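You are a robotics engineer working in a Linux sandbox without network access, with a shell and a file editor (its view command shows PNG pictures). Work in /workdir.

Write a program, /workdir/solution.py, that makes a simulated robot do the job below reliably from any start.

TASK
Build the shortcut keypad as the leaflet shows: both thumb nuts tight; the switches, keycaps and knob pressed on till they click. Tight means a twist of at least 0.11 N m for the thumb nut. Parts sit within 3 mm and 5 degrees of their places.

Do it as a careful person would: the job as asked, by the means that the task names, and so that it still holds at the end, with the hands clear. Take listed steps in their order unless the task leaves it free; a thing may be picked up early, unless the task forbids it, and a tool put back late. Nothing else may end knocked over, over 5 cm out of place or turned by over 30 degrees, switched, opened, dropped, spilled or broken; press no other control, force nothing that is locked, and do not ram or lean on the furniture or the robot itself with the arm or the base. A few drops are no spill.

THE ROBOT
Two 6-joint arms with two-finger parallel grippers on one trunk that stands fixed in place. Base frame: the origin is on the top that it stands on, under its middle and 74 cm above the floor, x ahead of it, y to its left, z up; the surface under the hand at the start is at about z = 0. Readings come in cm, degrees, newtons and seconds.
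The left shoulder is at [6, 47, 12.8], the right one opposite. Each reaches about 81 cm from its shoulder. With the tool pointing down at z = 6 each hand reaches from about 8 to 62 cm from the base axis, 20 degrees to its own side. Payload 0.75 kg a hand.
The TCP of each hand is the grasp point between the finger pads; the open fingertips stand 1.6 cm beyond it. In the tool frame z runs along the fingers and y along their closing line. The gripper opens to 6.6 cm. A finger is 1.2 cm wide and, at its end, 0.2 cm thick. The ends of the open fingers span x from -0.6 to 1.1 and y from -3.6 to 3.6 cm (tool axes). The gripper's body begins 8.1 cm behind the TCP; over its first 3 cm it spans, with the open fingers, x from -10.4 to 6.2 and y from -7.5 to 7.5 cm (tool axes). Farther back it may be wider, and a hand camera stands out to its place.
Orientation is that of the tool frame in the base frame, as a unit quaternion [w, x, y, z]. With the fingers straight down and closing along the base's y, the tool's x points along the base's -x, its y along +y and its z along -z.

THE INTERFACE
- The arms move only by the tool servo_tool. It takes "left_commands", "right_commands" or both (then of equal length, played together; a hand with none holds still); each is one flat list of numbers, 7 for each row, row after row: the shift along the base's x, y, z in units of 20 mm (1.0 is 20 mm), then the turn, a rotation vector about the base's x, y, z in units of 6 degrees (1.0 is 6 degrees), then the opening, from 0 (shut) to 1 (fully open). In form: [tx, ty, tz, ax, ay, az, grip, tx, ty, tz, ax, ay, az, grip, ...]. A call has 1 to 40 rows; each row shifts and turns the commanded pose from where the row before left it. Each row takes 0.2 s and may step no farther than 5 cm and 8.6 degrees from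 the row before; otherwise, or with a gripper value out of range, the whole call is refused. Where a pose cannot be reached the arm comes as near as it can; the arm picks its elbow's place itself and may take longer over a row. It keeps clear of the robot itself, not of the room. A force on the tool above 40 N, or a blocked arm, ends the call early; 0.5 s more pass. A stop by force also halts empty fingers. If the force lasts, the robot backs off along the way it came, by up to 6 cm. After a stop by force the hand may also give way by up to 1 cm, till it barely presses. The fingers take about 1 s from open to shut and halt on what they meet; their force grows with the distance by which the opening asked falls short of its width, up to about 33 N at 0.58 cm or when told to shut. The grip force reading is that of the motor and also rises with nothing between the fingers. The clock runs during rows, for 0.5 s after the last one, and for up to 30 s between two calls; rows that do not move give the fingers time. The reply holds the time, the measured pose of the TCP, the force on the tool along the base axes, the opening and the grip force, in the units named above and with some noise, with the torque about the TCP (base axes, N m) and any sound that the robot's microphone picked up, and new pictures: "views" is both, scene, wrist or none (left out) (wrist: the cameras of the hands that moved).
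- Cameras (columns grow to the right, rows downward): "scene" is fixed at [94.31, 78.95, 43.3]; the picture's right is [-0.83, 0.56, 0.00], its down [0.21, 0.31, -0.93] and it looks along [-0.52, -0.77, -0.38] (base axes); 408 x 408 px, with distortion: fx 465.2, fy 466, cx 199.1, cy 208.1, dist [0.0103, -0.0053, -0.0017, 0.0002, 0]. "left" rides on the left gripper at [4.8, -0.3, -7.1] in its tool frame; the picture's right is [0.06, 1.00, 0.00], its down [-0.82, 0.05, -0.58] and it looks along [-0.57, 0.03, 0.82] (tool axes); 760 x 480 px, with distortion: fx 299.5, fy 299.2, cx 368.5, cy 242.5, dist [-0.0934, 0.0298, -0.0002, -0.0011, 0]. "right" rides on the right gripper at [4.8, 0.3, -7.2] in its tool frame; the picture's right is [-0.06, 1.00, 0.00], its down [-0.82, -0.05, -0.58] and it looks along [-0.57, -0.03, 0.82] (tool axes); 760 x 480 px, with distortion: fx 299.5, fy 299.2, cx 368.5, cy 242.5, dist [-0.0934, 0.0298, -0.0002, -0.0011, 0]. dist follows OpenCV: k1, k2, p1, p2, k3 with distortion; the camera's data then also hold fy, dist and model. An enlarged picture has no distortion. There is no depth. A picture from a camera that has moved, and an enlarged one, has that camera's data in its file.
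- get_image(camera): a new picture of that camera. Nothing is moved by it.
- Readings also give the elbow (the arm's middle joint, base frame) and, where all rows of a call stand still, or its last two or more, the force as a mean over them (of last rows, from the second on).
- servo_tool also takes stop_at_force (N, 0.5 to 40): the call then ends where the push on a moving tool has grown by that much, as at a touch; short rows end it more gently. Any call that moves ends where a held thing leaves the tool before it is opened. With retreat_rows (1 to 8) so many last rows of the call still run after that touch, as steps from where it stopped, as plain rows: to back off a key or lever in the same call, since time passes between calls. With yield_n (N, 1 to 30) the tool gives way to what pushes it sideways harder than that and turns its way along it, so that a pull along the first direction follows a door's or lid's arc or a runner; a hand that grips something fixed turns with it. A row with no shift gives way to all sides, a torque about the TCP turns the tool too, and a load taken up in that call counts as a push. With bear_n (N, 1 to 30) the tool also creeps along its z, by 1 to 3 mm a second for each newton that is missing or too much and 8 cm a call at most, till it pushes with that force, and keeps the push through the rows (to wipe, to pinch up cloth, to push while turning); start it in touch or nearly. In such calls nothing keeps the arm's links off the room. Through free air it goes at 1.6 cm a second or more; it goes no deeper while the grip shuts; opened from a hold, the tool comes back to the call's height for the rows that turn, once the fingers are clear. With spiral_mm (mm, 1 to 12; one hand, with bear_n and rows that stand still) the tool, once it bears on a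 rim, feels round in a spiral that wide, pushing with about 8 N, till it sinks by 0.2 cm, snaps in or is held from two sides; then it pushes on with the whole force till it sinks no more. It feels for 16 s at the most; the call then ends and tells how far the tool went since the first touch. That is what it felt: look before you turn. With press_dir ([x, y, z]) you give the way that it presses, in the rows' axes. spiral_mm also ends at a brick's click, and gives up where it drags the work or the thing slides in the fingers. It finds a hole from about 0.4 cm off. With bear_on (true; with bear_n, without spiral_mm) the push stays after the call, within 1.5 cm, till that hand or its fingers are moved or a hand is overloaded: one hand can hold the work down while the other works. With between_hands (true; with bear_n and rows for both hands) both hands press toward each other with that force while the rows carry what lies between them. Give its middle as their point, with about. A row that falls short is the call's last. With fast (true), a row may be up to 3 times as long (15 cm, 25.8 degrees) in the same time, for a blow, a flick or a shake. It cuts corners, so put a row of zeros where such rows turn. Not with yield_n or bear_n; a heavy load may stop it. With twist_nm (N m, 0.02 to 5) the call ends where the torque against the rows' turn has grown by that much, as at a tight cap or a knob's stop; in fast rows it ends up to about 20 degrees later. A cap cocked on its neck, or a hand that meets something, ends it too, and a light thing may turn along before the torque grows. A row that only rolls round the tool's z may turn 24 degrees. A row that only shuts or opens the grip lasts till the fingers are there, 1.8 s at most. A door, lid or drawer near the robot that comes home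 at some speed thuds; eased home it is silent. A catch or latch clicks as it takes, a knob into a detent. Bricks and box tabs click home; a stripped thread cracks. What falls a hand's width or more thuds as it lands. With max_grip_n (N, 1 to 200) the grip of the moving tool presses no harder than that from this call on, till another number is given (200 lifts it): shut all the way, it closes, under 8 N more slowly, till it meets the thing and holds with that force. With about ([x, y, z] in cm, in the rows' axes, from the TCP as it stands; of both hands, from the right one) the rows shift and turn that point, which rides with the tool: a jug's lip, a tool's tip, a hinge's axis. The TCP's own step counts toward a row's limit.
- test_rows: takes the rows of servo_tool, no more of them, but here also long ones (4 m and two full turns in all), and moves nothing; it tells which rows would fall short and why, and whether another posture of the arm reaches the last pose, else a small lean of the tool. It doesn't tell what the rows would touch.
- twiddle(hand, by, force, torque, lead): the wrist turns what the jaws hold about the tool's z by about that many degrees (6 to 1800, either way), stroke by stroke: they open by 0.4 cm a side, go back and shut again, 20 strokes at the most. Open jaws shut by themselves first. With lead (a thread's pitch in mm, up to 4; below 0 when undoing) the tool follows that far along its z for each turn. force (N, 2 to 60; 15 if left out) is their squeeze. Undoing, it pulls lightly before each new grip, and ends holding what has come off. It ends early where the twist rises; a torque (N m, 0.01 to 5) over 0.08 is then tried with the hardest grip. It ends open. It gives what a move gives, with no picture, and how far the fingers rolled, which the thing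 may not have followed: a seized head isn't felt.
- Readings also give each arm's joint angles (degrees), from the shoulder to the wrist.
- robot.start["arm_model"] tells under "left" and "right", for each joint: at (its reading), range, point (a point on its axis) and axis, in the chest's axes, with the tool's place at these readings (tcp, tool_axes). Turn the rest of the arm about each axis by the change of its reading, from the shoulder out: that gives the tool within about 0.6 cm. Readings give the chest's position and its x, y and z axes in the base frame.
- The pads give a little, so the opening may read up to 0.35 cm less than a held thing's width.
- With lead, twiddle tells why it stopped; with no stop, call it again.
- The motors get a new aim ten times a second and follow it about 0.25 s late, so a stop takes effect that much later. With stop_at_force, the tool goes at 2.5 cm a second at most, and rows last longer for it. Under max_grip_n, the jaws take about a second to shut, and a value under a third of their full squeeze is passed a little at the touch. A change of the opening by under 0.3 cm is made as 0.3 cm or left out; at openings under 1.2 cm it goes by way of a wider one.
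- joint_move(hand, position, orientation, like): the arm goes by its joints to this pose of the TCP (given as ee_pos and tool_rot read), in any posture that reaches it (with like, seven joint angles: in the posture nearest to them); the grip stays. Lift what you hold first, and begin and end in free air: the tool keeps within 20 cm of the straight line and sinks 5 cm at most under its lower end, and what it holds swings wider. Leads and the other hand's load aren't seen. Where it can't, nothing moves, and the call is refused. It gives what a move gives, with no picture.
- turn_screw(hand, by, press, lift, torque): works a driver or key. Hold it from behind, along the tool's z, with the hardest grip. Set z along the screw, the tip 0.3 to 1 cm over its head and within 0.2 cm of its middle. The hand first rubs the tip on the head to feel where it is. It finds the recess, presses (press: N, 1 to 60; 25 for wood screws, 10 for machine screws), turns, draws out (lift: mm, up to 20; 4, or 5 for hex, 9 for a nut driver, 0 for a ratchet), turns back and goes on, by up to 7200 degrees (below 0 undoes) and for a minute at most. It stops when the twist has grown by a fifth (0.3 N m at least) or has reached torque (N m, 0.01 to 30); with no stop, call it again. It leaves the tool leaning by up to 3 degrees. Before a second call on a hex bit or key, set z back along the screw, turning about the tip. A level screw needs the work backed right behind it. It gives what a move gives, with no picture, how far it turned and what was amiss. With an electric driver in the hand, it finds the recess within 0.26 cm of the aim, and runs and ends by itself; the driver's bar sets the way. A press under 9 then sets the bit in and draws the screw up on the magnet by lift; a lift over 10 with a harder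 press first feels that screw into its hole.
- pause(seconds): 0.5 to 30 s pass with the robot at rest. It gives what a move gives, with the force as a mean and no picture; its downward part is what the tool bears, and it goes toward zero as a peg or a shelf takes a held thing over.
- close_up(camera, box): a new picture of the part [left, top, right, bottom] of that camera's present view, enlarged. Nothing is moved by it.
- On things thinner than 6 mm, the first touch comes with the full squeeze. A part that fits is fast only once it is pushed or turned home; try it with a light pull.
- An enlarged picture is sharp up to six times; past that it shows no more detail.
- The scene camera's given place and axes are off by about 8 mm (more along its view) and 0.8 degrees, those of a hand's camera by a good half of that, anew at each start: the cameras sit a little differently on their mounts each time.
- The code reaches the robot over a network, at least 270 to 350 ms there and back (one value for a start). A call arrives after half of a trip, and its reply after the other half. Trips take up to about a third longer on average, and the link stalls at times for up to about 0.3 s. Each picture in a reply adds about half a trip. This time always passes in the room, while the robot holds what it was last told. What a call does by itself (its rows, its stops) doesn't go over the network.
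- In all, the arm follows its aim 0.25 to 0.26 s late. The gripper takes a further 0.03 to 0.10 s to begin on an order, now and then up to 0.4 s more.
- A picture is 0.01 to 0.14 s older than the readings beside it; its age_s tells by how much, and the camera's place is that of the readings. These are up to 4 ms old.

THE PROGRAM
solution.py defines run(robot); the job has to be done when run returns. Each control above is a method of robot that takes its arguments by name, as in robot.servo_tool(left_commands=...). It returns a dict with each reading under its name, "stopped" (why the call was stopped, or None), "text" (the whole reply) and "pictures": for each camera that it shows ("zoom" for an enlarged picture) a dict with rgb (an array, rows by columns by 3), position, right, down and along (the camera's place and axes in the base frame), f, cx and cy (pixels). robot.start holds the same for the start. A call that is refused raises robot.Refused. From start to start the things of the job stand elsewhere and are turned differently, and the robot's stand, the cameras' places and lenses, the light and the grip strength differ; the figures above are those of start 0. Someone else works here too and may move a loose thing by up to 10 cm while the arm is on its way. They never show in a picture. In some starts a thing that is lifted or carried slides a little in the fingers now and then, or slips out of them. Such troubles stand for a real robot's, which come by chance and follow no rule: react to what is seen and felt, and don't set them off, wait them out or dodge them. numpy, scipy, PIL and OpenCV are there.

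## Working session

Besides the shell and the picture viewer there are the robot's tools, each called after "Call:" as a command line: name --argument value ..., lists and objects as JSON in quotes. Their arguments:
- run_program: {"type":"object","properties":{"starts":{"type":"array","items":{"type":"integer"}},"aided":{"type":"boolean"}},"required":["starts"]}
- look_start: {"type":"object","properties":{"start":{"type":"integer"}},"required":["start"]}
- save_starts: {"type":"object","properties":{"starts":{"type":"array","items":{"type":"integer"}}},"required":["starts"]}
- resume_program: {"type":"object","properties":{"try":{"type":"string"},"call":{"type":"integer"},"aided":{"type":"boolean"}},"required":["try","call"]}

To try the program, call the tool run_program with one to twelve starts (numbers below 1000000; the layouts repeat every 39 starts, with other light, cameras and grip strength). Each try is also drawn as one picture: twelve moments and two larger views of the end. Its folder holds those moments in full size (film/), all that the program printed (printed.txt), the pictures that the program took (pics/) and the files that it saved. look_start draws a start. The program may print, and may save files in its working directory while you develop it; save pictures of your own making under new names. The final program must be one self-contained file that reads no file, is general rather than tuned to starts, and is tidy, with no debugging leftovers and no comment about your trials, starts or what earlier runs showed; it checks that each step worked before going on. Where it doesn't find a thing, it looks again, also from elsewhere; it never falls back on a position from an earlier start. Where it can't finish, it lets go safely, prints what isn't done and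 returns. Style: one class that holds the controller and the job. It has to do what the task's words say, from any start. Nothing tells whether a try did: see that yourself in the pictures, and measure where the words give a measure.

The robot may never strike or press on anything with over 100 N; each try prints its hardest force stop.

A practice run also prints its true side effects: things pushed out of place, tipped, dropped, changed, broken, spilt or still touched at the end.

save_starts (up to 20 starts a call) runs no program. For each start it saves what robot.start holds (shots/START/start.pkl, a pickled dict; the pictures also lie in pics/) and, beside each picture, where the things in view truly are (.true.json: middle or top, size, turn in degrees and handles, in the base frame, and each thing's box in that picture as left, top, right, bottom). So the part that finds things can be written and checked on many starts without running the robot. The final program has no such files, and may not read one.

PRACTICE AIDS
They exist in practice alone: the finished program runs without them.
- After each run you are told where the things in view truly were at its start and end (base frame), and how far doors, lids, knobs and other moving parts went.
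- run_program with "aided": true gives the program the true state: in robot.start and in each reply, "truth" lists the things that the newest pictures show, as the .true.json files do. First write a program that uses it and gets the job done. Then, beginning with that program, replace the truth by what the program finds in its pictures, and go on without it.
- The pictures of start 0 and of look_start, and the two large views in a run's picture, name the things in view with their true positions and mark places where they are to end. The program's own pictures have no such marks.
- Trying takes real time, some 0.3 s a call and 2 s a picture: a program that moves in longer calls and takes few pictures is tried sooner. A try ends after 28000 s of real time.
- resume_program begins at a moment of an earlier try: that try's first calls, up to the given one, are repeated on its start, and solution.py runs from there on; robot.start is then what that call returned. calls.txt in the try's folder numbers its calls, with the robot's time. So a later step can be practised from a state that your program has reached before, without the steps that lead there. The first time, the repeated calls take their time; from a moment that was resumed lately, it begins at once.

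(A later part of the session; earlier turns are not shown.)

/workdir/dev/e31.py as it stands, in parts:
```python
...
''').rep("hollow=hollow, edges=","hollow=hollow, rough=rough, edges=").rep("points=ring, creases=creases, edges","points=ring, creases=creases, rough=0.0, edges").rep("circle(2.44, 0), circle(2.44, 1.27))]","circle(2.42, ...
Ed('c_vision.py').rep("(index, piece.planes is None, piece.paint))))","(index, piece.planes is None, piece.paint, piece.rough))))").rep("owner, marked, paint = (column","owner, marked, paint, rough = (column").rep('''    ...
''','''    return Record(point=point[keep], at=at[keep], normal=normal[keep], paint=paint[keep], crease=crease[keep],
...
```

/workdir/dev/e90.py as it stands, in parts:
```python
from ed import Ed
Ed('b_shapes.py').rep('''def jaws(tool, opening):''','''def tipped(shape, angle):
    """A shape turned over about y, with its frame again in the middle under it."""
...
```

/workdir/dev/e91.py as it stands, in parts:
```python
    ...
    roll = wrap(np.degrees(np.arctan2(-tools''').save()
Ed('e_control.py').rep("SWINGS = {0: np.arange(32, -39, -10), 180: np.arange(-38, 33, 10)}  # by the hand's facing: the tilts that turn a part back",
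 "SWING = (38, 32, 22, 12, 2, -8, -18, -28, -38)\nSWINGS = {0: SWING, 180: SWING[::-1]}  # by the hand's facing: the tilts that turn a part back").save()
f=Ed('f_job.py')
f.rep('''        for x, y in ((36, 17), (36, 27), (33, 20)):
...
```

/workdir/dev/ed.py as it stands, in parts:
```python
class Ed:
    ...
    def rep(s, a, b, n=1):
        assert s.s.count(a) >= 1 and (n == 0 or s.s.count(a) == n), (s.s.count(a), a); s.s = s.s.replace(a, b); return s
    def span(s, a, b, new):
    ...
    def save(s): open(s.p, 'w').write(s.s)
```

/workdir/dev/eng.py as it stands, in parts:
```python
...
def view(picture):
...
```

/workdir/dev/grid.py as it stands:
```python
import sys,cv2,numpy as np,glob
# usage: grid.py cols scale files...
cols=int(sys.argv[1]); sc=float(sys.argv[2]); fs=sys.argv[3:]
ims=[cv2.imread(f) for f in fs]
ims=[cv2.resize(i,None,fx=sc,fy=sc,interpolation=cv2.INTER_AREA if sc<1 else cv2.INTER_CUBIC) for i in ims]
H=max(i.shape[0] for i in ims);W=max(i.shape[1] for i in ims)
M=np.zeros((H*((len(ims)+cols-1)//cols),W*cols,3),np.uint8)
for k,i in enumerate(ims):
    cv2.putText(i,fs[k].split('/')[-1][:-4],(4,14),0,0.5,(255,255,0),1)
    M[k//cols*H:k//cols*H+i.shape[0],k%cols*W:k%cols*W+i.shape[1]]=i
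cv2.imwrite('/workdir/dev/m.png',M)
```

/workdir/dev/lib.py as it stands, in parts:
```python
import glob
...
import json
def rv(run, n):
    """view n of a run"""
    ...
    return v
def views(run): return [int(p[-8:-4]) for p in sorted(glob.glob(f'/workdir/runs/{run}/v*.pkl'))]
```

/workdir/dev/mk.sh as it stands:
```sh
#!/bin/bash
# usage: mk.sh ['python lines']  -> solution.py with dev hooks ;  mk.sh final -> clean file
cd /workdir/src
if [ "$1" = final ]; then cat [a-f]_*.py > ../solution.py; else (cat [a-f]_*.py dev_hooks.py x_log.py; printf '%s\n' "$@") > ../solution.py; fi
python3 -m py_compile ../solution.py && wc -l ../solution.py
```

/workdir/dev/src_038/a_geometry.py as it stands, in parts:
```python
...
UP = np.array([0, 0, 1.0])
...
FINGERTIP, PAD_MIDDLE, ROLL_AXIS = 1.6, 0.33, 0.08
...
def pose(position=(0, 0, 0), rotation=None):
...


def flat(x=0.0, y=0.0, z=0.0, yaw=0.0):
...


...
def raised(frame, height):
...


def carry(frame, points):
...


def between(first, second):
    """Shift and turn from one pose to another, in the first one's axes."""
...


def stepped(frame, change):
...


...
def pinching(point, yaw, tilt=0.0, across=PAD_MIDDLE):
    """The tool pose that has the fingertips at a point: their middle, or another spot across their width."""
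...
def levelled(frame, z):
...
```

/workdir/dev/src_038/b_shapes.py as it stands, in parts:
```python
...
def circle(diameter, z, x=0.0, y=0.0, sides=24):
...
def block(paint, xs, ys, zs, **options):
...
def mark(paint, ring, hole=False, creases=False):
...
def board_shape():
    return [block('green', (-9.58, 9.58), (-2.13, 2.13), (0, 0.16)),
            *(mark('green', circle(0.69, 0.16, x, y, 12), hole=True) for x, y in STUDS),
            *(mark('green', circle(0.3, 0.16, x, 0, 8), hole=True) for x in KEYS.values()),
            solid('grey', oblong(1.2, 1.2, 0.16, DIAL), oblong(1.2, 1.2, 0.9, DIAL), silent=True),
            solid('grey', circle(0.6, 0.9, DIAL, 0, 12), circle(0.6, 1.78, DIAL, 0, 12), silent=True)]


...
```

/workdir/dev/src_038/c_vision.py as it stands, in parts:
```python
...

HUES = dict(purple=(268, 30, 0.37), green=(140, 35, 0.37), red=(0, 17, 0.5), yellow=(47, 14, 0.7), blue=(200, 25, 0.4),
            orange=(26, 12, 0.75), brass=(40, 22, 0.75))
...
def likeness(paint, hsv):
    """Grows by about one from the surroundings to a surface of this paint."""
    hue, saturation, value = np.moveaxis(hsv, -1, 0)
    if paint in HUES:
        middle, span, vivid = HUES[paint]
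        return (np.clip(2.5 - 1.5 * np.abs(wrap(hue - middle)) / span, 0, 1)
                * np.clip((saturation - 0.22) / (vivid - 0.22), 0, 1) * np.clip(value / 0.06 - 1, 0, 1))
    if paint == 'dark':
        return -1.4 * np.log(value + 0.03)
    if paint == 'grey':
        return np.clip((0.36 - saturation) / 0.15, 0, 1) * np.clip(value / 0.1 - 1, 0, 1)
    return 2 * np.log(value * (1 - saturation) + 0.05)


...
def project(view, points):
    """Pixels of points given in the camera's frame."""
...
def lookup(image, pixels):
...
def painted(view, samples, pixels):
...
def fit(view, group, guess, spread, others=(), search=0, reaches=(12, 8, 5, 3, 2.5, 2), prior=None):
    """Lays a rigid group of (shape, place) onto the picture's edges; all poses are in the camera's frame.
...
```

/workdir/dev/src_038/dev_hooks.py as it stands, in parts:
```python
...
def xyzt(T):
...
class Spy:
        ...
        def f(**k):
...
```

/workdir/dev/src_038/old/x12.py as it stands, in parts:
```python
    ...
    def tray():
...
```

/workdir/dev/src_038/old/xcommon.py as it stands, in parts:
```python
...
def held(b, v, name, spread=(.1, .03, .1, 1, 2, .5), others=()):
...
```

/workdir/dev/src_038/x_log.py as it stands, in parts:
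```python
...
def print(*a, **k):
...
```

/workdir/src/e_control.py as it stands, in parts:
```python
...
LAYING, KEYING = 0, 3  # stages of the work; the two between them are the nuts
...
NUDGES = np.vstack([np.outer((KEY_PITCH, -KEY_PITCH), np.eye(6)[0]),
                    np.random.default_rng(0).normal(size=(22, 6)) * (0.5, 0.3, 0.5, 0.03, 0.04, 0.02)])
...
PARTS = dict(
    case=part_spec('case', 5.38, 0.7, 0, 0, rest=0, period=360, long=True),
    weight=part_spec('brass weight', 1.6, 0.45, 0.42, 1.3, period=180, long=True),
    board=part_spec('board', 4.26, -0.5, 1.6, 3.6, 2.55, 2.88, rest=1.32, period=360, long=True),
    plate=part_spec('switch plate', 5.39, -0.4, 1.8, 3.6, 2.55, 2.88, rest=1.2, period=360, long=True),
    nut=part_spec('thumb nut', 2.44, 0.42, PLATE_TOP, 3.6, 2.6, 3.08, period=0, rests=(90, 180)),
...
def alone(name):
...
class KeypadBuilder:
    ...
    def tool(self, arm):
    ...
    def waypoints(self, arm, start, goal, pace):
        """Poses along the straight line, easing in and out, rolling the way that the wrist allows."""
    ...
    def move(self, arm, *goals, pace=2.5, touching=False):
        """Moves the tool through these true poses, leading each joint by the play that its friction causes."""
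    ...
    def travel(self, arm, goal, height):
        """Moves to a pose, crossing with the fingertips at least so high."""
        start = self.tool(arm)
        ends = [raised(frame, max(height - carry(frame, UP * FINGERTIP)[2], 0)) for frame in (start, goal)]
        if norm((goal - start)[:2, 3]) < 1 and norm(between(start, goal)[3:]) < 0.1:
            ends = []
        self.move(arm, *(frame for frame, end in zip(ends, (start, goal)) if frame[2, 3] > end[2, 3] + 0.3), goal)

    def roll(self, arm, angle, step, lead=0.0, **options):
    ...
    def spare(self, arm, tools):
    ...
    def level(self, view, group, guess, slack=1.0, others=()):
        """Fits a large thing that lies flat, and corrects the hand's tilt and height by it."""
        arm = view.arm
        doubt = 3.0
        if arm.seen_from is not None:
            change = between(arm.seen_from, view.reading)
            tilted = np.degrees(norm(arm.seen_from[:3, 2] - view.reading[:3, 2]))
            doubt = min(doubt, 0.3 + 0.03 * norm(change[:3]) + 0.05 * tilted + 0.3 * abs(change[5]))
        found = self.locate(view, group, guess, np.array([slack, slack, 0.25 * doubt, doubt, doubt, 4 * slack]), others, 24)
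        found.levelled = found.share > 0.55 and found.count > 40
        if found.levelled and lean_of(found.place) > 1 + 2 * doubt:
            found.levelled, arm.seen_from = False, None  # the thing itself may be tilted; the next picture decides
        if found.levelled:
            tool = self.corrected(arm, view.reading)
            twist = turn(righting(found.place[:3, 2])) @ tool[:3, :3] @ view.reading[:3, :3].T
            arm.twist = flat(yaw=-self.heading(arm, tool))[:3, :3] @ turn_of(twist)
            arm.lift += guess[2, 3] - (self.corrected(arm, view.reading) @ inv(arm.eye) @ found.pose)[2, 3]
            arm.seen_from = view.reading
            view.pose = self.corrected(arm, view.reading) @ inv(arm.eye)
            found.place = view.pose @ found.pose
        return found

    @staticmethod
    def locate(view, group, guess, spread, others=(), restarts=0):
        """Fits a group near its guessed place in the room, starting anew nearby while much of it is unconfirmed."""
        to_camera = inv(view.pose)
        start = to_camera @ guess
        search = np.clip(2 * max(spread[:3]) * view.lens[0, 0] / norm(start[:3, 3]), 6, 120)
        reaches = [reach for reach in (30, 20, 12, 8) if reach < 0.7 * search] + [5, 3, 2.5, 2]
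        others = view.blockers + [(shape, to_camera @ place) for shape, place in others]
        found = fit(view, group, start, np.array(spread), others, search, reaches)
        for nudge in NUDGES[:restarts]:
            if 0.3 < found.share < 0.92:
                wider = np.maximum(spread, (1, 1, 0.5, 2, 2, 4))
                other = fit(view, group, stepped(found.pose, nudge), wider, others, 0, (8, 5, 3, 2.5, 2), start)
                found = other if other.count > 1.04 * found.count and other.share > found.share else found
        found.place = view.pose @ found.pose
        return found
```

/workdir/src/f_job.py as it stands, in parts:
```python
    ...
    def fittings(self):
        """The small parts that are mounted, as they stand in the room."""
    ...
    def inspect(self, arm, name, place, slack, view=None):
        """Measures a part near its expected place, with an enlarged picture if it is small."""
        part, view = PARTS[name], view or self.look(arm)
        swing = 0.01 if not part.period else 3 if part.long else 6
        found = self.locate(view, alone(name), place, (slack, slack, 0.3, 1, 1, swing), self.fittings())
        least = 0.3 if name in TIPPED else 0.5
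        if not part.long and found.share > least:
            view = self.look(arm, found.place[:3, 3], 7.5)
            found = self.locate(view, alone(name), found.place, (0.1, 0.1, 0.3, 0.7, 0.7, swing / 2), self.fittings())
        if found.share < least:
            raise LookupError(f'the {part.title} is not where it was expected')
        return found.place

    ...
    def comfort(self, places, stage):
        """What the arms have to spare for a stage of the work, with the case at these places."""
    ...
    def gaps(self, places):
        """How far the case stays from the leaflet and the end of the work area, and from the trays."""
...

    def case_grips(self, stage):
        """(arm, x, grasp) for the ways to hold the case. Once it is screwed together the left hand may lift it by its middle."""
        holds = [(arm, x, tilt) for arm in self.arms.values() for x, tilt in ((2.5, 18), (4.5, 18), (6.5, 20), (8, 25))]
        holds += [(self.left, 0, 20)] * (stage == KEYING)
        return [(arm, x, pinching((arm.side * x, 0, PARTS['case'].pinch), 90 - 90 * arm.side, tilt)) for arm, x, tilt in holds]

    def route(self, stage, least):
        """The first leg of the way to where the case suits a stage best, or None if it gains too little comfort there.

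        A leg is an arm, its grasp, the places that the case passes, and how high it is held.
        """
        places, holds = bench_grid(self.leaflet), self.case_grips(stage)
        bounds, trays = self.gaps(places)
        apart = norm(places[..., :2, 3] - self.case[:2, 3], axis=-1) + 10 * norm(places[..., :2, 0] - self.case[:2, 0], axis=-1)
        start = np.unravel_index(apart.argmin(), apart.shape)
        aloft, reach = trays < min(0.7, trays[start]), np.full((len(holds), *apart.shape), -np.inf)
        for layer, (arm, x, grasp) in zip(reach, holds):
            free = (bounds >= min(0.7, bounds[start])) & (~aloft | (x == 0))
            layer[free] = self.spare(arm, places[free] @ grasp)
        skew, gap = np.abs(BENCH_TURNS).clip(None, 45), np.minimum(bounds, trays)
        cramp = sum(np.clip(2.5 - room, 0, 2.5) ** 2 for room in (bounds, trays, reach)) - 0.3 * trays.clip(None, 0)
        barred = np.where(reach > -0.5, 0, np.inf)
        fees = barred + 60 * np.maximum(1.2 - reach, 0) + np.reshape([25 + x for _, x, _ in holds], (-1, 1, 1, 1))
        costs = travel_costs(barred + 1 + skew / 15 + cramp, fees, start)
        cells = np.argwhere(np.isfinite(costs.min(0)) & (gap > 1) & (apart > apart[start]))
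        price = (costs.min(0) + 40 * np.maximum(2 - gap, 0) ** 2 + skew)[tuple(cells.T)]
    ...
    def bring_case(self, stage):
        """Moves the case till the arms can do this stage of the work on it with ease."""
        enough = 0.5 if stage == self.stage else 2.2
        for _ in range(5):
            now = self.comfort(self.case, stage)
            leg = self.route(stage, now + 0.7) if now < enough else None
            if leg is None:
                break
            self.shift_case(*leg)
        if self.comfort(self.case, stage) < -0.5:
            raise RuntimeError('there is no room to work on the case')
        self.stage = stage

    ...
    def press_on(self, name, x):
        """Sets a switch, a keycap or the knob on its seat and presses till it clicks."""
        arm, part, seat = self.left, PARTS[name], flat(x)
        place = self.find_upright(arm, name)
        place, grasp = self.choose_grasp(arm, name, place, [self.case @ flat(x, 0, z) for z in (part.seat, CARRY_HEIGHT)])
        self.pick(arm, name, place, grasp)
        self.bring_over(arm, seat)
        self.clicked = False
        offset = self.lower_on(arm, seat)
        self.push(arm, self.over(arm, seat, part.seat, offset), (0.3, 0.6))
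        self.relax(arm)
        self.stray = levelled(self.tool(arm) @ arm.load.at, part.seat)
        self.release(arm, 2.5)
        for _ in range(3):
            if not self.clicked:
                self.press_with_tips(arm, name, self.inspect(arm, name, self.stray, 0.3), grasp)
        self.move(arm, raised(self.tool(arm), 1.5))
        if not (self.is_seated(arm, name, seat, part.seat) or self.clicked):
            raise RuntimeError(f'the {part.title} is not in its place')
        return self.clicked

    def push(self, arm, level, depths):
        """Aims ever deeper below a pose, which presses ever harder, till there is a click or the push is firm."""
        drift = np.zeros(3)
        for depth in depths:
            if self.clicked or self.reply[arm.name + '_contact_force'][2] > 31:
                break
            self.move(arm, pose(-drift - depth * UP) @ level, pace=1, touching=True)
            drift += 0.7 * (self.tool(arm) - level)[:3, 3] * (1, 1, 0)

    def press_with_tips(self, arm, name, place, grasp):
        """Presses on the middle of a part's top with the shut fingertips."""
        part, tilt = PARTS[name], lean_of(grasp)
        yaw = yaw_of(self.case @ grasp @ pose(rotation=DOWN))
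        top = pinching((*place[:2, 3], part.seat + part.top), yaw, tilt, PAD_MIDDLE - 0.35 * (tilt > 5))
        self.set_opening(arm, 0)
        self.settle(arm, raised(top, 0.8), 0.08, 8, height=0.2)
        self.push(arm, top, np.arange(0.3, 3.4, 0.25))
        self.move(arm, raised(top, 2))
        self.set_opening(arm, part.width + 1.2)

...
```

```bash
cd /workdir/dev; python3 grid.py 3 0.66 ../runs/040_start138/v0{625,644,650,660}.jpg ../runs/040_start131/v0{769,777}.jpg; python3 - <<'E'
from lib import *
for run,n in (('040_start138',644),('040_start138',650),('040_start138',660),('040_start138',625)):
    v=rv(run,n); name,p,g=v.fits[-1] if n!=650 else [f for f in v.fits if f[0]=='green'][0]
    if n==650: p=inv(v.pose)@flat(31.87,.12,3.05,88.5)
    out=[]
    for lab,pt in (('top',(0,0,1.17)),('-x',(-.88,0,.4)),('+x',(.88,0,.4)),('-xb',(-.8,0,1)),('+xb',(.8,0,1)),('-yb',(0,-.8,1)),('+yb',(0,.8,1)),('plate',(0,2,-.7))):
        px=project(v,carry(p,[pt])); out.append(lab+str(lookup(v.hsv,px[None])[0,0].round(2)))
    print(n,*out)
E
```

```text
644 top[112.43   0.49   0.31] -x[112.41   0.51   0.35] +x[94.49  0.43  0.24] -xb[110.31   0.45   0.3 ] +xb[103.13   0.52   0.23] -yb[99.84  0.44  0.48] +yb[80.7   0.35  0.28] plate[26.26  0.31  0.37]
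650 top[116.43   0.53   0.38] -x[56.48  0.27  0.24] +x[115.93   0.52   0.37] -xb[103.4    0.58   0.32] +xb[114.83   0.52   0.35] -yb[102.86   0.46   0.51] +yb[81.13  0.36  0.32] plate[29.51  0.29  0.39]
660 top[121.8    0.53   0.31] -x[112.64   0.51   0.44] +x[122.85   0.49   0.34] -xb[114.34   0.5    0.43] +xb[115.06   0.48   0.29] -yb[121.96   0.49   0.27] +yb[116.94   0.53   0.23] plate[27.25  0.57  0.2 ]
625 top[116.09   0.49   0.39] -x[116.14   0.51   0.4 ] +x[109.81   0.34   0.23] -xb[109.98   0.37   0.41] +xb[117.     0.46   0.3 ] -yb[112.07   0.43   0.42] +yb[118.69   0.41   0.49] plate[22.6   0.13  0.48]
```

View /workdir/dev/m.png

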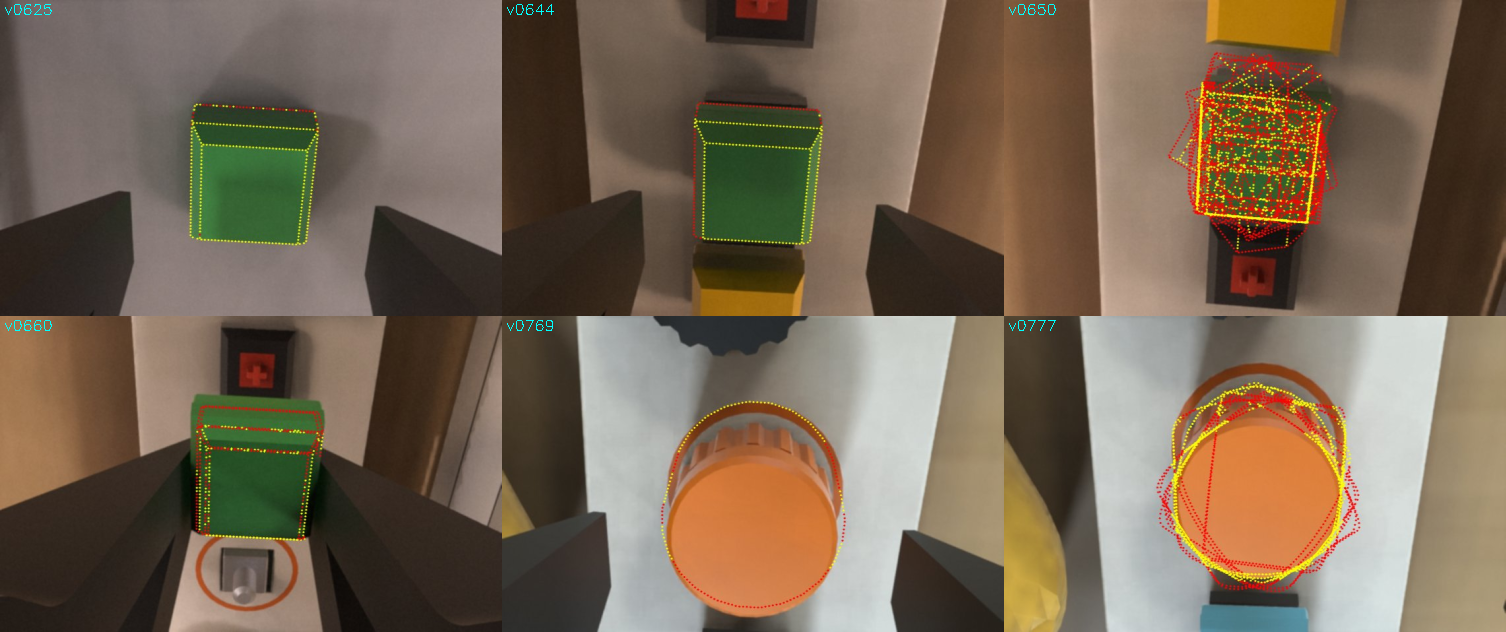

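```bash
cd /workdir/dev; cat > t93.py <<'E'
import lib
from lib import *
old=lib.likeness
def variant(k,off,cap):
    def f(paint,hsv):
        v=old(paint,hsv)
        if paint!='green': return v
        r,g,b=np.moveaxis(cv2.cvtColor(hsv,cv2.COLOR_HSV2RGB)+0.03,-1,0)
        return np.maximum(v,np.clip(off+k*np.log(g/np.maximum(r,b)),0,cap))
    return f
def wide(mid,span,viv):
    def f(paint,hsv):
        H=lib.HUES['green']; lib.HUES['green']=(mid,span,viv)
        try: return old(paint,hsv)
        finally: lib.HUES['green']=H
    return f
V={'old':old,'ratio.3':variant(2,.3,1),'ratio.4':variant(2,.4,1),'ratio3':variant(3,.4,1),'wide':wide(120,45,.33)}
res={k:[] for k in V}; tags=[]
for d in sorted(glob.glob('/workdir/runs/040_start*')+glob.glob('/workdir/runs/037_start*')):
    run=d.split('/')[-1]; c=0
    for n in views(run):
        m=pickle.load(open(f'{d}/v{n:04d}.pkl','rb')); fs=[f for f in m['fits'] if f[0]=='green']
        if not 0<len(fs)<3 or m['dist'].any() or c>7: continue
        c+=1; v=rv(run,n); name,p,g=fs[-1]
        for k,f in V.items():
            lib.likeness=f; v.maps={}
            r=fit(v,alone('green'),g,np.array((.1,.1,.3,.7,.7,3)),v.blockers[:2],40,(20,12,8,5,3,2.5,2))
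            res[k].append((r.share,r.count,*(v.pose@r.pose)[:3,3]))
        tags.append((run,n))
o=np.array(res['old'])
for k in V:
    a=np.array(res[k]); dd=norm(a[:,2:]-o[:,2:],axis=1)
    print(k,len(a),'share pct',np.percentile(a[:,0],[0,5,10,25,50]).round(2),'moved>.1',(dd>.1).sum(),'count up/down',(a[:,1]>1.08*o[:,1]).sum(),(a[:,1]<.92*o[:,1]).sum())
    if k=='ratio.4':
        for i in np.flatnonzero((dd>.1)|(a[:,1]<.92*o[:,1])): print('   ',tags[i],o[i].round(2),a[i].round(2))
E
time python3 t93.py
```

```text
old 92 share pct [0.3  0.59 0.66 0.72 0.77] moved>.1 0 count up/down 0 0
ratio.3 92 share pct [0.6  0.65 0.66 0.77 0.89] moved>.1 5 count up/down 26 1
ratio.4 92 share pct [0.6  0.65 0.66 0.76 0.89] moved>.1 5 count up/down 26 1
    ('037_start46', 735) [  0.71 155.    33.57   2.61   2.54] [  0.99 286.    33.51   2.86   3.01]
    ('040_start130', 649) [  0.95 318.    28.17  23.91   3.16] [  0.97 284.    28.17  23.91   3.17]
    ('040_start138', 629) [  0.73 157.    42.29  26.39   5.36] [  0.64 216.    42.39  26.38   5.37]
    ('040_start138', 660) [ 0.3  88.   31.81  0.28  7.06] [  0.76 258.    31.88   0.05   7.43]
    ('040_start138', 676) [  0.37 119.    31.93  -0.22   2.62] [  0.64 170.    31.88  -0.36   3.24]
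    ('040_start140', 672) [  0.7  135.    33.03   0.54   2.67] [  0.96 284.    32.97   0.77   3.12]
ratio3 92 share pct [0.51 0.64 0.66 0.77 0.9 ] moved>.1 6 count up/down 29 3
wide 92 share pct [0.48 0.66 0.68 0.73 0.82] moved>.1 7 count up/down 10 1
real	0m34.286s
user	0m28.857s
sys	0m2.632s
```

```bash
cd /workdir/dev; cat > t94.py <<'E'
import lib
from lib import *
old=lib.likeness
def variant(k,off,keep):
    def f(paint,hsv):
        if paint!='green': return old(paint,hsv)
        r,g,b=np.moveaxis(cv2.cvtColor(hsv,cv2.COLOR_HSV2RGB)+0.03,-1,0)
        return np.maximum(old(paint,hsv)*keep,np.clip(off+k*np.log(g/np.maximum(r,b)),0,1))
    return f
V={'old':old,'max':variant(2,.3,1),'pure':variant(2,.3,0),'pure2.5':variant(2.5,.3,0)}
for what,zoom in (('green',True),('green',False),('board',False)):
  res={k:[] for k in V}; tags=[]
  for d in sorted(glob.glob('/workdir/runs/040_start*')+glob.glob('/workdir/runs/037_start*')+glob.glob('/workdir/runs/036_start*')):
    run=d.split('/')[-1]; c=0
    for n in views(run):
        m=pickle.load(open(f'{d}/v{n:04d}.pkl','rb')); fs=[f for f in m['fits'] if f[0]==what]
        if not 0<len(fs)<3 or m['dist'].any()==zoom or c>5: continue
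        c+=1; v=rv(run,n); name,p,g=fs[-1]
        for k,f in V.items():
            lib.likeness=f; v.maps={}
            r=fit(v,alone(what),g,np.array((.1,.1,.3,.7,.7,3) if zoom else (.4,.4,.3,1,1,4)),v.blockers[:2],40 if zoom else 20,(20,12,8,5,3,2.5,2)[0 if zoom else 1:])
            s=r.samples; ins=painted(v,s,(s.at-2.5*s.normal)[:,None]).mean() if s else 0; outs=painted(v,s,(s.at+3*s.normal)[:,None])[~s.crease].mean() if s else 0
            res[k].append((r.share,r.count,*(v.pose@r.pose)[:3,3],ins,outs))
        tags.append((run,n))
  o=np.array(res['old']); print(what,zoom)
  for k in V:
    a=np.array(res[k]); dd=norm(a[:,2:5]-o[:,2:5],axis=1)
    print(' ',k,len(a),'share',np.percentile(a[:,0],[0,5,25,50]).round(2),'moved>.1',(dd>.1).sum(),'med %.3f'%np.median(dd),'up/down',(a[:,1]>1.08*o[:,1]).sum(),(a[:,1]<.92*o[:,1]).sum(),'inside',np.percentile(a[:,5],[0,5,50]).round(2),'outside',np.percentile(a[:,6],[50,95,100]).round(2))
E
time python3 t94.py
```

```text
green True
  old 146 share [0.46 0.63 0.71 0.77] moved>.1 0 med 0.000 up/down 0 0 inside [0.68 0.78 0.87] outside [0.   0.17 0.25]
  max 146 share [0.52 0.65 0.77 0.88] moved>.1 4 med 0.002 up/down 41 1 inside [0.85 0.9  0.95] outside [0.29 0.47 0.5 ]
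  pure 146 share [0.53 0.65 0.77 0.88] moved>.1 4 med 0.002 up/down 41 1 inside [0.85 0.9  0.95] outside [0.29 0.47 0.5 ]
  pure2.5 146 share [0.61 0.65 0.76 0.88] moved>.1 5 med 0.003 up/down 43 2 inside [0.88 0.93 0.97] outside [0.29 0.46 0.5 ]
green False
  old 179 share [0.   0.83 0.93 0.97] moved>.1 0 med 0.000 up/down 0 0 inside [0.   0.84 0.98] outside [0.   0.   0.01]
  max 179 share [0.11 0.84 0.94 0.97] moved>.1 2 med 0.001 up/down 3 3 inside [0.16 0.94 0.99] outside [0.21 0.29 0.31]
  pure 179 share [0.   0.84 0.94 0.97] moved>.1 2 med 0.002 up/down 3 3 inside [0.11 0.93 0.98] outside [0.21 0.29 0.31]
  pure2.5 179 share [0.   0.84 0.94 0.97] moved>.1 2 med 0.002 up/down 3 3 inside [0.06 0.96 0.99] outside [0.19 0.29 0.32]
board False
  old 204 share [0.82 0.88 0.97 0.98] moved>.1 0 med 0.000 up/down 0 0 inside [0.82 0.86 0.92] outside [0.   0.01 0.02]
  max 204 share [0.83 0.93 0.97 0.98] moved>.1 6 med 0.001 up/down 10 0 inside [0.89 0.92 0.96] outside [0.17 0.31 0.34]
  pure 204 share [0.83 0.93 0.97 0.98] moved>.1 6 med 0.001 up/down 10 0 inside [0.86 0.91 0.96] outside [0.17 0.31 0.34]
  pure2.5 204 share [0.87 0.93 0.97 0.98] moved>.1 6 med 0.001 up/down 12 0 inside [0.91 0.93 0.97] outside [0.16 0.31 0.35]
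real	1m43.091s
user	1m40.306s
sys	0m4.108s
```

```bash
cd /workdir/dev; cp -r ../src src_040; python3 - <<'E'
from ed import Ed
Ed('c_vision.py').rep("HUES = dict(purple=(268, 30, 0.37), green=(140, 35, 0.37),", "HUES = dict(purple=(268, 30, 0.37), lacquer=(140, 35, 0.37),").rep(
"""    if paint == 'dark':
""", """    if paint == 'green':  # its shaded sides look nearly grey, but still greener than what lies round them
        red, green, blue = np.moveaxis(cv2.cvtColor(hsv, cv2.COLOR_HSV2RGB) + 0.03, -1, 0)
        return np.clip(0.3 + 2.5 * np.log(green / np.maximum(red, blue)), 0, 1)
    if paint == 'dark':
""").save()
e=Ed('b_shapes.py')
e.rep("block('green', (-9.58","block('lacquer', (-9.58").rep("mark('green', circle(0.69","mark('lacquer', circle(0.69").rep("mark('green', circle(0.3,","mark('lacquer', circle(0.3,").save()

e=Ed('e_control.py')
e.rep("""        doubt = 3.0
""","""        doubt = 6.0 if arm.tray is None else 3.0
""")
e.span("        found = fit(view, group, start, np.array(spread), others, search, reaches)\n","        found.place = view.pose @ found.pose\n        return found\n","""XX""") if False else None
e.rep("""        found = fit(view, group, start, np.array(spread), others, search, reaches)
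        for nudge in NUDGES[:restarts]:
            if 0.3 < found.share < 0.92:
                wider = np.maximum(spread, (1, 1, 0.5, 2, 2, 4))
                other = fit(view, group, stepped(found.pose, nudge), wider, others, 0, (8, 5, 3, 2.5, 2), start)
                found = other if other.count > 1.04 * found.count and other.share > found.share else found
""","""        found = fit(view, group, start, np.array(spread), others, search, reaches)

        def refitted(begin, freedom):
            other = fit(view, group, begin, freedom, others, 0, (8, 5, 3, 2.5, 2), start)
            return other if other.count > 1.04 * found.count and other.share > found.share else found

        if found.share < 0.92:  # the search may have been drawn to something else of the same colour
            found = refitted(start, np.array(spread))
        for nudge in NUDGES[:restarts]:
            if 0.3 < found.share < 0.92:
                found = refitted(stepped(found.pose, nudge), np.maximum(spread, (1, 1, 0.5, 2, 2, 4)))
""")
e.rep('''        """Moves to a pose, crossing with the fingertips at least so high."""
        start = self.tool(arm)
        ends = [raised(frame, max(height - carry(frame, UP * FINGERTIP)[2], 0)) for frame in (start, goal)]
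        if norm((goal - start)[:2, 3]) < 1 and norm(between(start, goal)[3:]) < 0.1:
            ends = []
        self.move(arm, *(frame for frame, end in zip(ends, (start, goal)) if frame[2, 3] > end[2, 3] + 0.3), goal)
''','''        """Moves to a pose, crossing with the fingertips at least so high, and turning early or late if the leaflet is in the way."""
        start = self.tool(arm)
        if norm((goal - start)[:2, 3]) < 1 and norm(between(start, goal)[3:]) < 0.1:
            self.move(arm, goal)
            return
        first, last = (raised(frame, max(height - carry(frame, UP * FINGERTIP)[2], 0)) for frame in (start, goal))

        def room(via):
            way = [frame for leg in zip([first, *via], [*via, last]) for frame in self.waypoints(arm, *leg, 1.5)]
            return min(self.spare(arm, np.array([first, *way])).min(), 1) - 0.5 * len(via)

        via = max([[], *([pose((first + last)[:3, 3] / 2, end[:3, :3])] for end in (first, last))], key=room)
        rise, descent = ([frame] * int(frame[2, 3] > end[2, 3] + 0.3) for frame, end in ((first, start), (last, goal)))
        self.move(arm, *rise, *via, *descent, goal)
''').save()

e=Ed('f_job.py')
e.span("    def case_grips(self, stage):","    def route(self",'''    def case_grips(self):
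        """(arm, x, grasp) for the ways to hold the case by its walls, above a tray's rim if one is close by."""
        pinch = PARTS['case'].pinch + 0.6 * (self.gaps(self.case)[1] < 0.9)
        return [(arm, x, pinching((arm.side * x, 0, pinch), 90 - 90 * arm.side, tilt))
                for arm in self.arms.values() for x, tilt in ((2.3, 18), (4.5, 18), (6.5, 20), (8, 25))]

''')
e.rep("""        A leg is an arm, its grasp, the places that the case passes, and how high it is held.
""","""        A leg is an arm, its grasp, the places that the case passes, and how high it is held. Only when it is
        screwed together, and held near its middle, is the case lifted over a tray.
""")
e.rep("self.case_grips(stage)","self.case_grips()")
e.rep("(~aloft | (x == 0))","(~aloft | (stage == KEYING and x < 3))")
e.rep("""            now = self.comfort(self.case, stage)
""","""            now = self.comfort(self.case, stage) if self.gaps(self.case)[1] > 0.2 else -1.0
""")
e.rep('''"""Moves the case till the arms can do this stage of the work on it with ease."""''','''"""Moves the case till it is clear of the trays and the arms can do this stage of the work on it with ease."""''')
e.span("    def push(self, arm, level, depths):","    def press_with_tips",'''    def push(self, arm, level, deepest):
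        """Aims ever deeper below a pose, which presses ever harder, till there is a click or the push is firm."""
        drift, depth, force = np.zeros(3), 0.0, arm.name + '_contact_force'
        while not self.clicked and depth < deepest and self.reply[force][2] < 31:
            depth += min(0.3, (38 - self.reply[force][2]) / 55)
            self.move(arm, pose(-drift - depth * UP) @ level, pace=1, touching=True)
            drift += 0.7 * (self.tool(arm) - level)[:3, 3] * (1, 1, 0)

''')
e.rep("part.seat, offset), (0.3, 0.6))","part.seat, offset), 0.5)").rep("self.push(arm, top, np.arange(0.3, 3.4, 0.25))","self.push(arm, top, 3.2)")
e.save()
E
cat ed.py; diff -r src_040 ../src | grep -c '^[<>]'; grep -n "def case_grips" -B2 -A9 ../src/f_job.py; grep -n "def push" -B2 -A11 ../src/f_job.py; cat plan5.py
```

```text
class Ed:
    def __init__(s, name): s.p = '/workdir/src/' + name; s.s = open(s.p).read()
    def rep(s, a, b, n=1):
        assert s.s.count(a) >= 1 and (n == 0 or s.s.count(a) == n), (s.s.count(a), a); s.s = s.s.replace(a, b); return s
    def span(s, a, b, new):
        i = s.s.index(a); j = s.s.index(b, i + 1); s.s = s.s[:i] + new + s.s[j:]; return s
    def save(s): open(s.p, 'w').write(s.s)
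74
277-        return bounds.min(-1), np.min([off_tray(arm.tray, rim).min(-1) for arm in self.arms.values()], 0)
278-
279:    def case_grips(self):
280-        """(arm, x, grasp) for the ways to hold the case by its walls, above a tray's rim if one is close by."""
281-        pinch = PARTS['case'].pinch + 0.6 * (self.gaps(self.case)[1] < 0.9)
282-        return [(arm, x, pinching((arm.side * x, 0, pinch), 90 - 90 * arm.side, tilt))
283-                for arm in self.arms.values() for x, tilt in ((2.3, 18), (4.5, 18), (6.5, 20), (8, 25))]
284-
285-    def route(self, stage, least):
286-        """The first leg of the way to where the case suits a stage best, or None if it gains too little comfort there.
287-
288-        A leg is an arm, its grasp, the places that the case passes, and how high it is held. Only when it is
608-        return self.clicked
609-
610:    def push(self, arm, level, deepest):
611-        """Aims ever deeper below a pose, which presses ever harder, till there is a click or the push is firm."""
612-        drift, depth, force = np.zeros(3), 0.0, arm.name + '_contact_force'
613-        while not self.clicked and depth < deepest and self.reply[force][2] < 31:
614-            depth += min(0.3, (38 - self.reply[force][2]) / 55)
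615-            self.move(arm, pose(-drift - depth * UP) @ level, pace=1, touching=True)
616-            drift += 0.7 * (self.tool(arm) - level)[:3, 3] * (1, 1, 0)
617-
618-    def press_with_tips(self, arm, name, place, grasp):
619-        """Presses on the middle of a part's top with the shut fingertips."""
620-        part, tilt = PARTS[name], lean_of(grasp)
621-        yaw = yaw_of(self.case @ grasp @ pose(rotation=DOWN))
from lib import *
from lay2 import layout,R2,drawlay,px,box
import sys
def mk(L):
    s=KeypadBuilder.__new__(KeypadBuilder)
    s.left=Record(name='left',side=1,shoulder=np.array([6,47,12.8]),tray=flat(*L['B'][:2],0,L['B'][2]))
    s.right=Record(name='right',side=-1,shoulder=np.array([6,-47,12.8]),tray=flat(*L['A'][:2],0,L['A'][2]))
    s.arms=dict(left=s.left,right=s.right); s.mounted=[]; s.stage=None
    lf=L['leaf']; s.leaflet=flat(*(lf[:2]+R2(lf[2])@[21,-9.65]),0,lf[2]); s.case=flat(*L['case'][:2],0,L['case'][2])
    return s
ims=[]
for n in map(int,sys.argv[2:]):
    L=layout(n); p=mk(L); im=drawlay(L,n); out=f'{n:2d}'; t0=time.time()
    def shift(arm,g,way,h):
        global out
        b,t=p.gaps(way); sp=p.spare(arm,way@g)
        out+=f' {arm.name[0]}{abs(carry(g,UP*1.6)[0]):.0f}{"^"*(h>1)}:{len(way)} sp{sp[0]:.1f},{sp.min():.1f} g{min(b.min(),t[1:].min()):.1f}'; p.case=way[-1]
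        cv2.polylines(im,[px(way[:,:2,3])],False,(0,120,255))
    p.shift_case=shift
    for stage,col in enumerate(((255,0,0),(0,200,0),(0,100,100),(0,0,255))):
        out+=' |'
        try: p.bring_case(stage)
        except RuntimeError as e: out+=str(e)
        out+=f' c{p.comfort(p.case,stage):.1f}'
        if stage in (1,2):
            for st in STUDS[stage-1:stage]:
                _,a,x=max(p.nut_options(p.case,st),key=lambda o:o[0]); out+=f' {a.name[0]}{p.stroke_for(a,st)[1]:.0f}'+('' if x is None else f'@{x}')
        cv2.polylines(im,[px(box(np.r_[p.case[:2,3],yaw_of(p.case)],20.4,5.4))],True,col)
    print(out,'%.0fs'%(time.time()-t0),flush=True); cv2.imwrite(f'/tmp/lay{n:02d}.png',im)
```

```bash
cd /workdir/dev; (python3 plan5.py x $(seq 0 2 38) > /tmp/pa.txt 2>&1 &) ; timeout 560 python3 plan5.py x $(seq 1 2 37) > /tmp/pb.txt 2>&1; sleep 15; cat /tmp/pa.txt /tmp/pb.txt | sort -n | cut -c1-190
```

```text
 0 | l3:19 sp2.2,2.2 g1.6 c3.0 | c3.5 l300 | l3:16 sp2.7,2.7 g2.5 c3.2 l260 | c3.5 4s
 1 | c3.0 | c3.0 l300 | l3:23 sp3.8,3.8 g2.1 c3.4 r300 | c3.1 2s
 2 | r3:25 sp2.7,2.7 g2.5 c3.0 | c3.5 l300 | c2.3 r300@-1.8 | l3:11 sp4.5,2.1 g1.8 c2.9 4s
 3 | c2.9 | r3:35 sp6.5,2.1 g1.9 c3.0 l260 | c2.9 r220 | c2.9 3s
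 4 | c3.2 | r3:23 sp7.3,3.4 g2.5 c3.2 l260 | c3.0 r250@0.6 | l3^:60 sp3.4,2.7 g-9.7 c3.4 4s
 5 | l3:23 sp4.3,3.2 g2.0 c3.2 | c3.5 l300 | c2.8 r300@-4.2 | r3:9 sp7.4,2.1 g2.0 c2.9 4s
 6 | r7:26 sp1.2,1.2 g3.1 c3.1 | c2.8 l300 | l3:5 sp3.8,2.7 g2.5 c2.9 r250@0.6 | l3:14 sp2.7,2.1 g1.2 c2.8 6s
 7 | c2.4 | r3:27 sp7.1,2.6 g2.0 c3.5 l240 | c3.4 r240 | c3.0 2s
 8 | c2.7 | r3:29 sp6.2,2.7 g1.8 c3.5 l240 | c3.4 r240 | c2.7 3s
 9 | l8:31 sp3.5,3.2 g2.7 c3.5 | c3.5 l300 | c2.9 r300@-1.8 | l3:11 sp4.1,4.1 g3.1 c3.1 4s
10 | l3:24 sp6.3,4.4 g1.9 c3.2 | c3.5 l300 | l3:6 sp4.4,2.7 g2.5 c3.3 r240 | c2.6 4s
11 | r3:24 sp2.9,2.9 g2.5 c3.2 | c3.4 l300 | c2.5 r300@-1.8 | l3:11 sp4.4,3.4 g2.4 c3.1 5s
12 | l5:26 sp1.3,1.3 g1.8 c2.4 | c3.5 l300 | c2.5 r300 | l3:6 sp7.0,4.3 g1.9 c2.9 5s
13 | c3.2 | r3:25 sp5.4,4.1 g2.2 c3.2 l300 | c3.0 r300@0.6 | l3^:61 sp3.8,2.4 g-9.9 c1.5 8s
14 | r5:29 sp1.9,1.9 g2.5 c3.0 | c3.5 l300 | c2.8 r300@-1.8 | l3^:61 sp3.3,2.7 g-9.8 c2.0 8s
15 | l3:21 sp4.0,4.0 g2.5 c2.6 | c3.5 l300 | c3.4 r300 | c2.3 2s
16 | r3:4 sp4.1,4.1 g4.0 c3.2 | r3:22 sp7.0,2.1 g1.7 c2.6 l250 | c1.4 r230@-1.8 | l3^:54 sp2.1,2.1 g-9.9 c3.0 11s
17 | l3:23 sp2.8,2.6 g2.3 c3.2 | c3.5 l300 | c2.5 r300@-4.2 | l3:7 sp3.7,2.9 g1.7 c2.9 5s
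18 | l5:29 sp2.1,2.1 g2.1 c3.1 | c3.5 l300 | c3.4 r300 | c3.1 3s
19 | r3:27 sp4.9,4.4 g2.3 c3.0 | c2.9 l300 | r3:6 sp5.4,2.7 g2.5 c3.0 r250@3.0 | r8:20 sp2.7,1.7 g1.0 c2.8 7s
20 | r3:23 sp4.3,4.3 g2.4 c3.1 | c3.1 l300 | l3:5 sp4.1,2.7 g2.5 c2.9 r250@-1.8 | l3^:54 sp2.7,2.7 g-8.9 c3.5 7s
21 | r3:16 sp4.0,4.0 g2.7 c3.5 | c2.8 l300 | c3.0 r300@0.6 | r3:18 sp8.5,2.1 g1.8 c2.9 5s
22 | r3:28 sp4.9,3.8 g2.3 c3.2 | c3.5 l300 | c2.8 r300@-4.2 | l3:8 sp5.4,4.7 g2.8 c3.1 4s
23 | r3:22 sp5.5,5.5 g2.1 c3.5 | c3.5 l300 | c2.9 r300@-1.8 | l3:9 sp5.3,3.4 g1.8 c3.1 5s
24 | c3.2 | r3:29 sp6.7,2.7 g2.0 c3.5 l240 | c3.4 r250 | c3.0 2s
25 | l3:22 sp7.1,4.6 g2.3 c3.0 | c3.5 l300 | c2.2 r300@-4.2 | l3:9 sp4.6,4.6 g2.3 c3.1 5s
26 | r3:24 sp3.6,3.0 g2.6 c3.2 | c3.5 l300 | l3:15 sp5.2,2.7 g2.5 c3.0 l230 | c3.5 4s
27 | l3:30 sp1.9,1.9 g2.5 c3.0 | c3.5 l300 | c3.4 r300 | c2.8 2s
28 | l3:22 sp3.9,3.9 g1.2 c1.5 | c3.5 l300 | c2.7 r240 | l3:4 sp5.8,4.7 g2.0 c3.0 8s
29 | r8:26 sp1.3,1.3 g2.3 c3.2 | c3.5 l300 | c2.7 r300@-4.2 | l3:6 sp5.2,3.4 g2.1 c3.1 5s
30 | r3:25 sp2.5,2.5 g2.1 c3.5 | c3.5 l300 | c2.8 r300@-1.8 | l3:14 sp4.6,3.4 g2.0 c3.1 6s
31 | c2.4 | r8:36 sp7.6,0.0 g1.6 c3.5 l230 | c2.5 l220 | c3.2 2s
32 | l7:24 sp2.4,2.4 g2.6 c2.9 | c3.5 l300 | c3.4 r270 | c2.3 2s
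33 | r3:19 sp5.9,5.4 g2.5 c3.5 | c2.9 l300 | c3.0 r300@0.6 | l3:11 sp3.8,2.7 g2.0 c3.1 6s
34 | l3:31 sp2.2,2.2 g1.9 c3.0 | c3.5 l300 | c3.4 r300 | c2.3 2s
35 | r3:19 sp3.1,2.0 g1.9 c3.0 | c2.5 l300 | l3:24 sp1.9,1.8 g1.8 c3.5 l300 | c2.7 5s
36 | r3:23 sp4.5,4.5 g2.1 c3.5 | c3.5 l300 | c2.8 r300@-1.8 | l3:13 sp4.7,3.4 g2.0 c3.0 5s
37 | r3:20 sp4.8,4.2 g2.4 c3.2 | c3.5 l300 | c2.8 r300@-1.8 | l3:13 sp4.6,2.7 g1.8 c3.1 5s
38 | c3.2 | r3:28 sp5.7,4.0 g2.2 c3.5 l300 | c2.8 r300@-1.8 | l3:12 sp4.7,2.1 g1.4 c2.9 4s
```

```bash
cd /workdir/dev; cat > t95.py <<'E'
from lib import *
b=KeypadBuilder.__new__(KeypadBuilder)
arms={'l':Record(shoulder=np.array([6,47,12.8])),'r':Record(shoulder=np.array([6,-47,12.8]))}
n=0; t0=time.time(); C=pickle.load(open('travels.pkl','rb'))
for leaf,a,s,g in C:
    b.leaflet=leaf; b.tool=lambda arm:s; got=[]; b.move=lambda arm,*gs:got.extend(gs)
    b.travel(arms[a],g,0)
    if len(got)>1:
        def sp(st): return min(b.spare(arms[a],np.array(b.waypoints(arms[a],p,q,1.5))).min() for p,q in zip(st,st[1:]))
        print(a,xyzt(s)[[0,1,2,5]],xyzt(g)[[0,1,2,5]],'straight %.1f detour %.1f'%(sp([s,g]),sp([s,*got])))
print(len(C),time.time()-t0)
for n in (768,769,779,780):
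    v=rv('040_start131',n); name,p,g=[f for f in v.fits if f[0]=='knob'][-1]
    if v.dist.any(): f=KeypadBuilder.locate(v,alone('knob'),v.pose@g,(.3,.3,.3,1,1,.01))
    else: f=KeypadBuilder.locate(v,alone('knob'),f.place,(.1,.1,.3,.7,.7,.01))
    print(n,xyzt(f.place),f.share,f.count)
E
python3 t95.py; cd ..; dev/mk.sh
```

```text
l [ 28.    24.03   9.08 179.95] [51.57 15.9  16.39 90.  ] straight -0.8 detour 2.6
l [33.17 20.41 16.39 90.  ] [ 28.92  18.8    5.85 -64.22] straight 0.5 detour 1.3
l [  30.37   24.03    8.38 -179.77] [51.69 15.92 16.39 90.  ] straight 0.5 detour 2.9
l [  27.92   23.95    9.25 -179.78] [51.73 15.85 16.39 90.  ] straight -1.1 detour 2.3
4424 12.277532815933228
768 [34.15 30.45  2.62  0.    0.01 -2.03] 0.6071428571428571 17
769 [34.22 30.45  2.98  0.03 -0.05 -2.03] 0.49700598802395207 83
779 [ 33.76  30.44   2.49   0.01   0.04 176.01] 0.9642857142857143 27
780 [ 33.79  30.42   2.55  -0.01   0.03 176.01] 0.975609756097561 160
1849 ../solution.py
```

```bash
cd /workdir/dev; python3 - <<'E'
from ed import Ed
e=Ed('f_job.py')
e.rep("(slack, slack, 0.3, 1, 1, swing), self.fittings())","(slack, slack, 0.3, 1, 1, swing), self.fittings(), 10 * (name == 'knob'))")
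e.rep("self.stray = levelled(self.tool(arm) @ arm.load.at, part.seat)\n","self.stray = self.case @ raised(seat, part.seat)\n")
e.save()
E
cat > t96.py <<'E'
from lib import *
v=rv('040_start131',768); z=rv('040_start131',769); name,p,g=[f for f in v.fits if f[0]=='knob'][-1]
for guess in (v.pose@g, flat(28.81,30.70,0,-2.07)@flat(5.08,0,2.6)):
  for r in (0,10):
    f=KeypadBuilder.locate(v,alone('knob'),guess,(.3,.3,.3,1,1,.01),(),r); f2=KeypadBuilder.locate(z,alone('knob'),f.place,(.1,.1,.3,.7,.7,.01))
    print(xyzt(guess)[:3],r,xyzt(f.place),'%.2f'%f.share,f.count,xyzt(f2.place),'%.2f'%f2.share,f2.count)
E
python3 t96.py; grep -n "self.stray = self.case @ raised(seat" -B8 -A10 ../src/f_job.py
```

```text
[34.02 30.46  2.6 ] 0 [34.15 30.45  2.62  0.    0.01 -2.03] 0.61 17 [34.22 30.45  2.98  0.03 -0.05 -2.03] 0.50 83
[34.02 30.46  2.6 ] 10 [33.77 30.47  2.55 -0.03  0.09 -2.01] 0.93 26 [33.78 30.46  2.59 -0.03  0.08 -2.01] 0.98 162
[33.89 30.52  2.6 ] 0 [33.79 30.48  2.58  0.    0.02 -2.07] 0.89 25 [33.79 30.46  2.6   0.    0.02 -2.07] 0.96 160
[33.89 30.52  2.6 ] 10 [33.79 30.48  2.58  0.    0.02 -2.07] 0.89 25 [33.79 30.46  2.6   0.    0.02 -2.07] 0.96 160
592-        place = self.find_upright(arm, name)
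593-        place, grasp = self.choose_grasp(arm, name, place, [self.case @ flat(x, 0, z) for z in (part.seat, CARRY_HEIGHT)])
594-        self.pick(arm, name, place, grasp)
595-        self.bring_over(arm, seat)
596-        self.clicked = False
597-        offset = self.lower_on(arm, seat)
598-        self.push(arm, self.over(arm, seat, part.seat, offset), 0.5)
599-        self.relax(arm)
600:        self.stray = self.case @ raised(seat, part.seat)
601-        self.release(arm, 2.5)
602-        for _ in range(3):
603-            if not self.clicked:
604-                self.press_with_tips(arm, name, self.inspect(arm, name, self.stray, 0.3), grasp)
605-        self.move(arm, raised(self.tool(arm), 1.5))
606-        if not (self.is_seated(arm, name, seat, part.seat) or self.clicked):
607-            raise RuntimeError(f'the {part.title} is not in its place')
608-        return self.clicked
609-
610-    def push(self, arm, level, deepest):
```

```bash
cd /workdir/dev; python3 - <<'E'
from ed import Ed
e=Ed('f_job.py')
e.rep("""        found = self.locate(view, alone(name), place, (slack, slack, 0.3, 1, 1, swing), self.fittings(), 10 * (name == 'knob'))
""","""        restarts = 10 if name == 'knob' else 0  # the ring printed round its seat has its colour
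        found = self.locate(view, alone(name), place, (slack, slack, 0.3, 1, 1, swing), self.fittings(), restarts)
""").save()
E
cd ..; dev/mk.sh
```

```text
1850 ../solution.py
```

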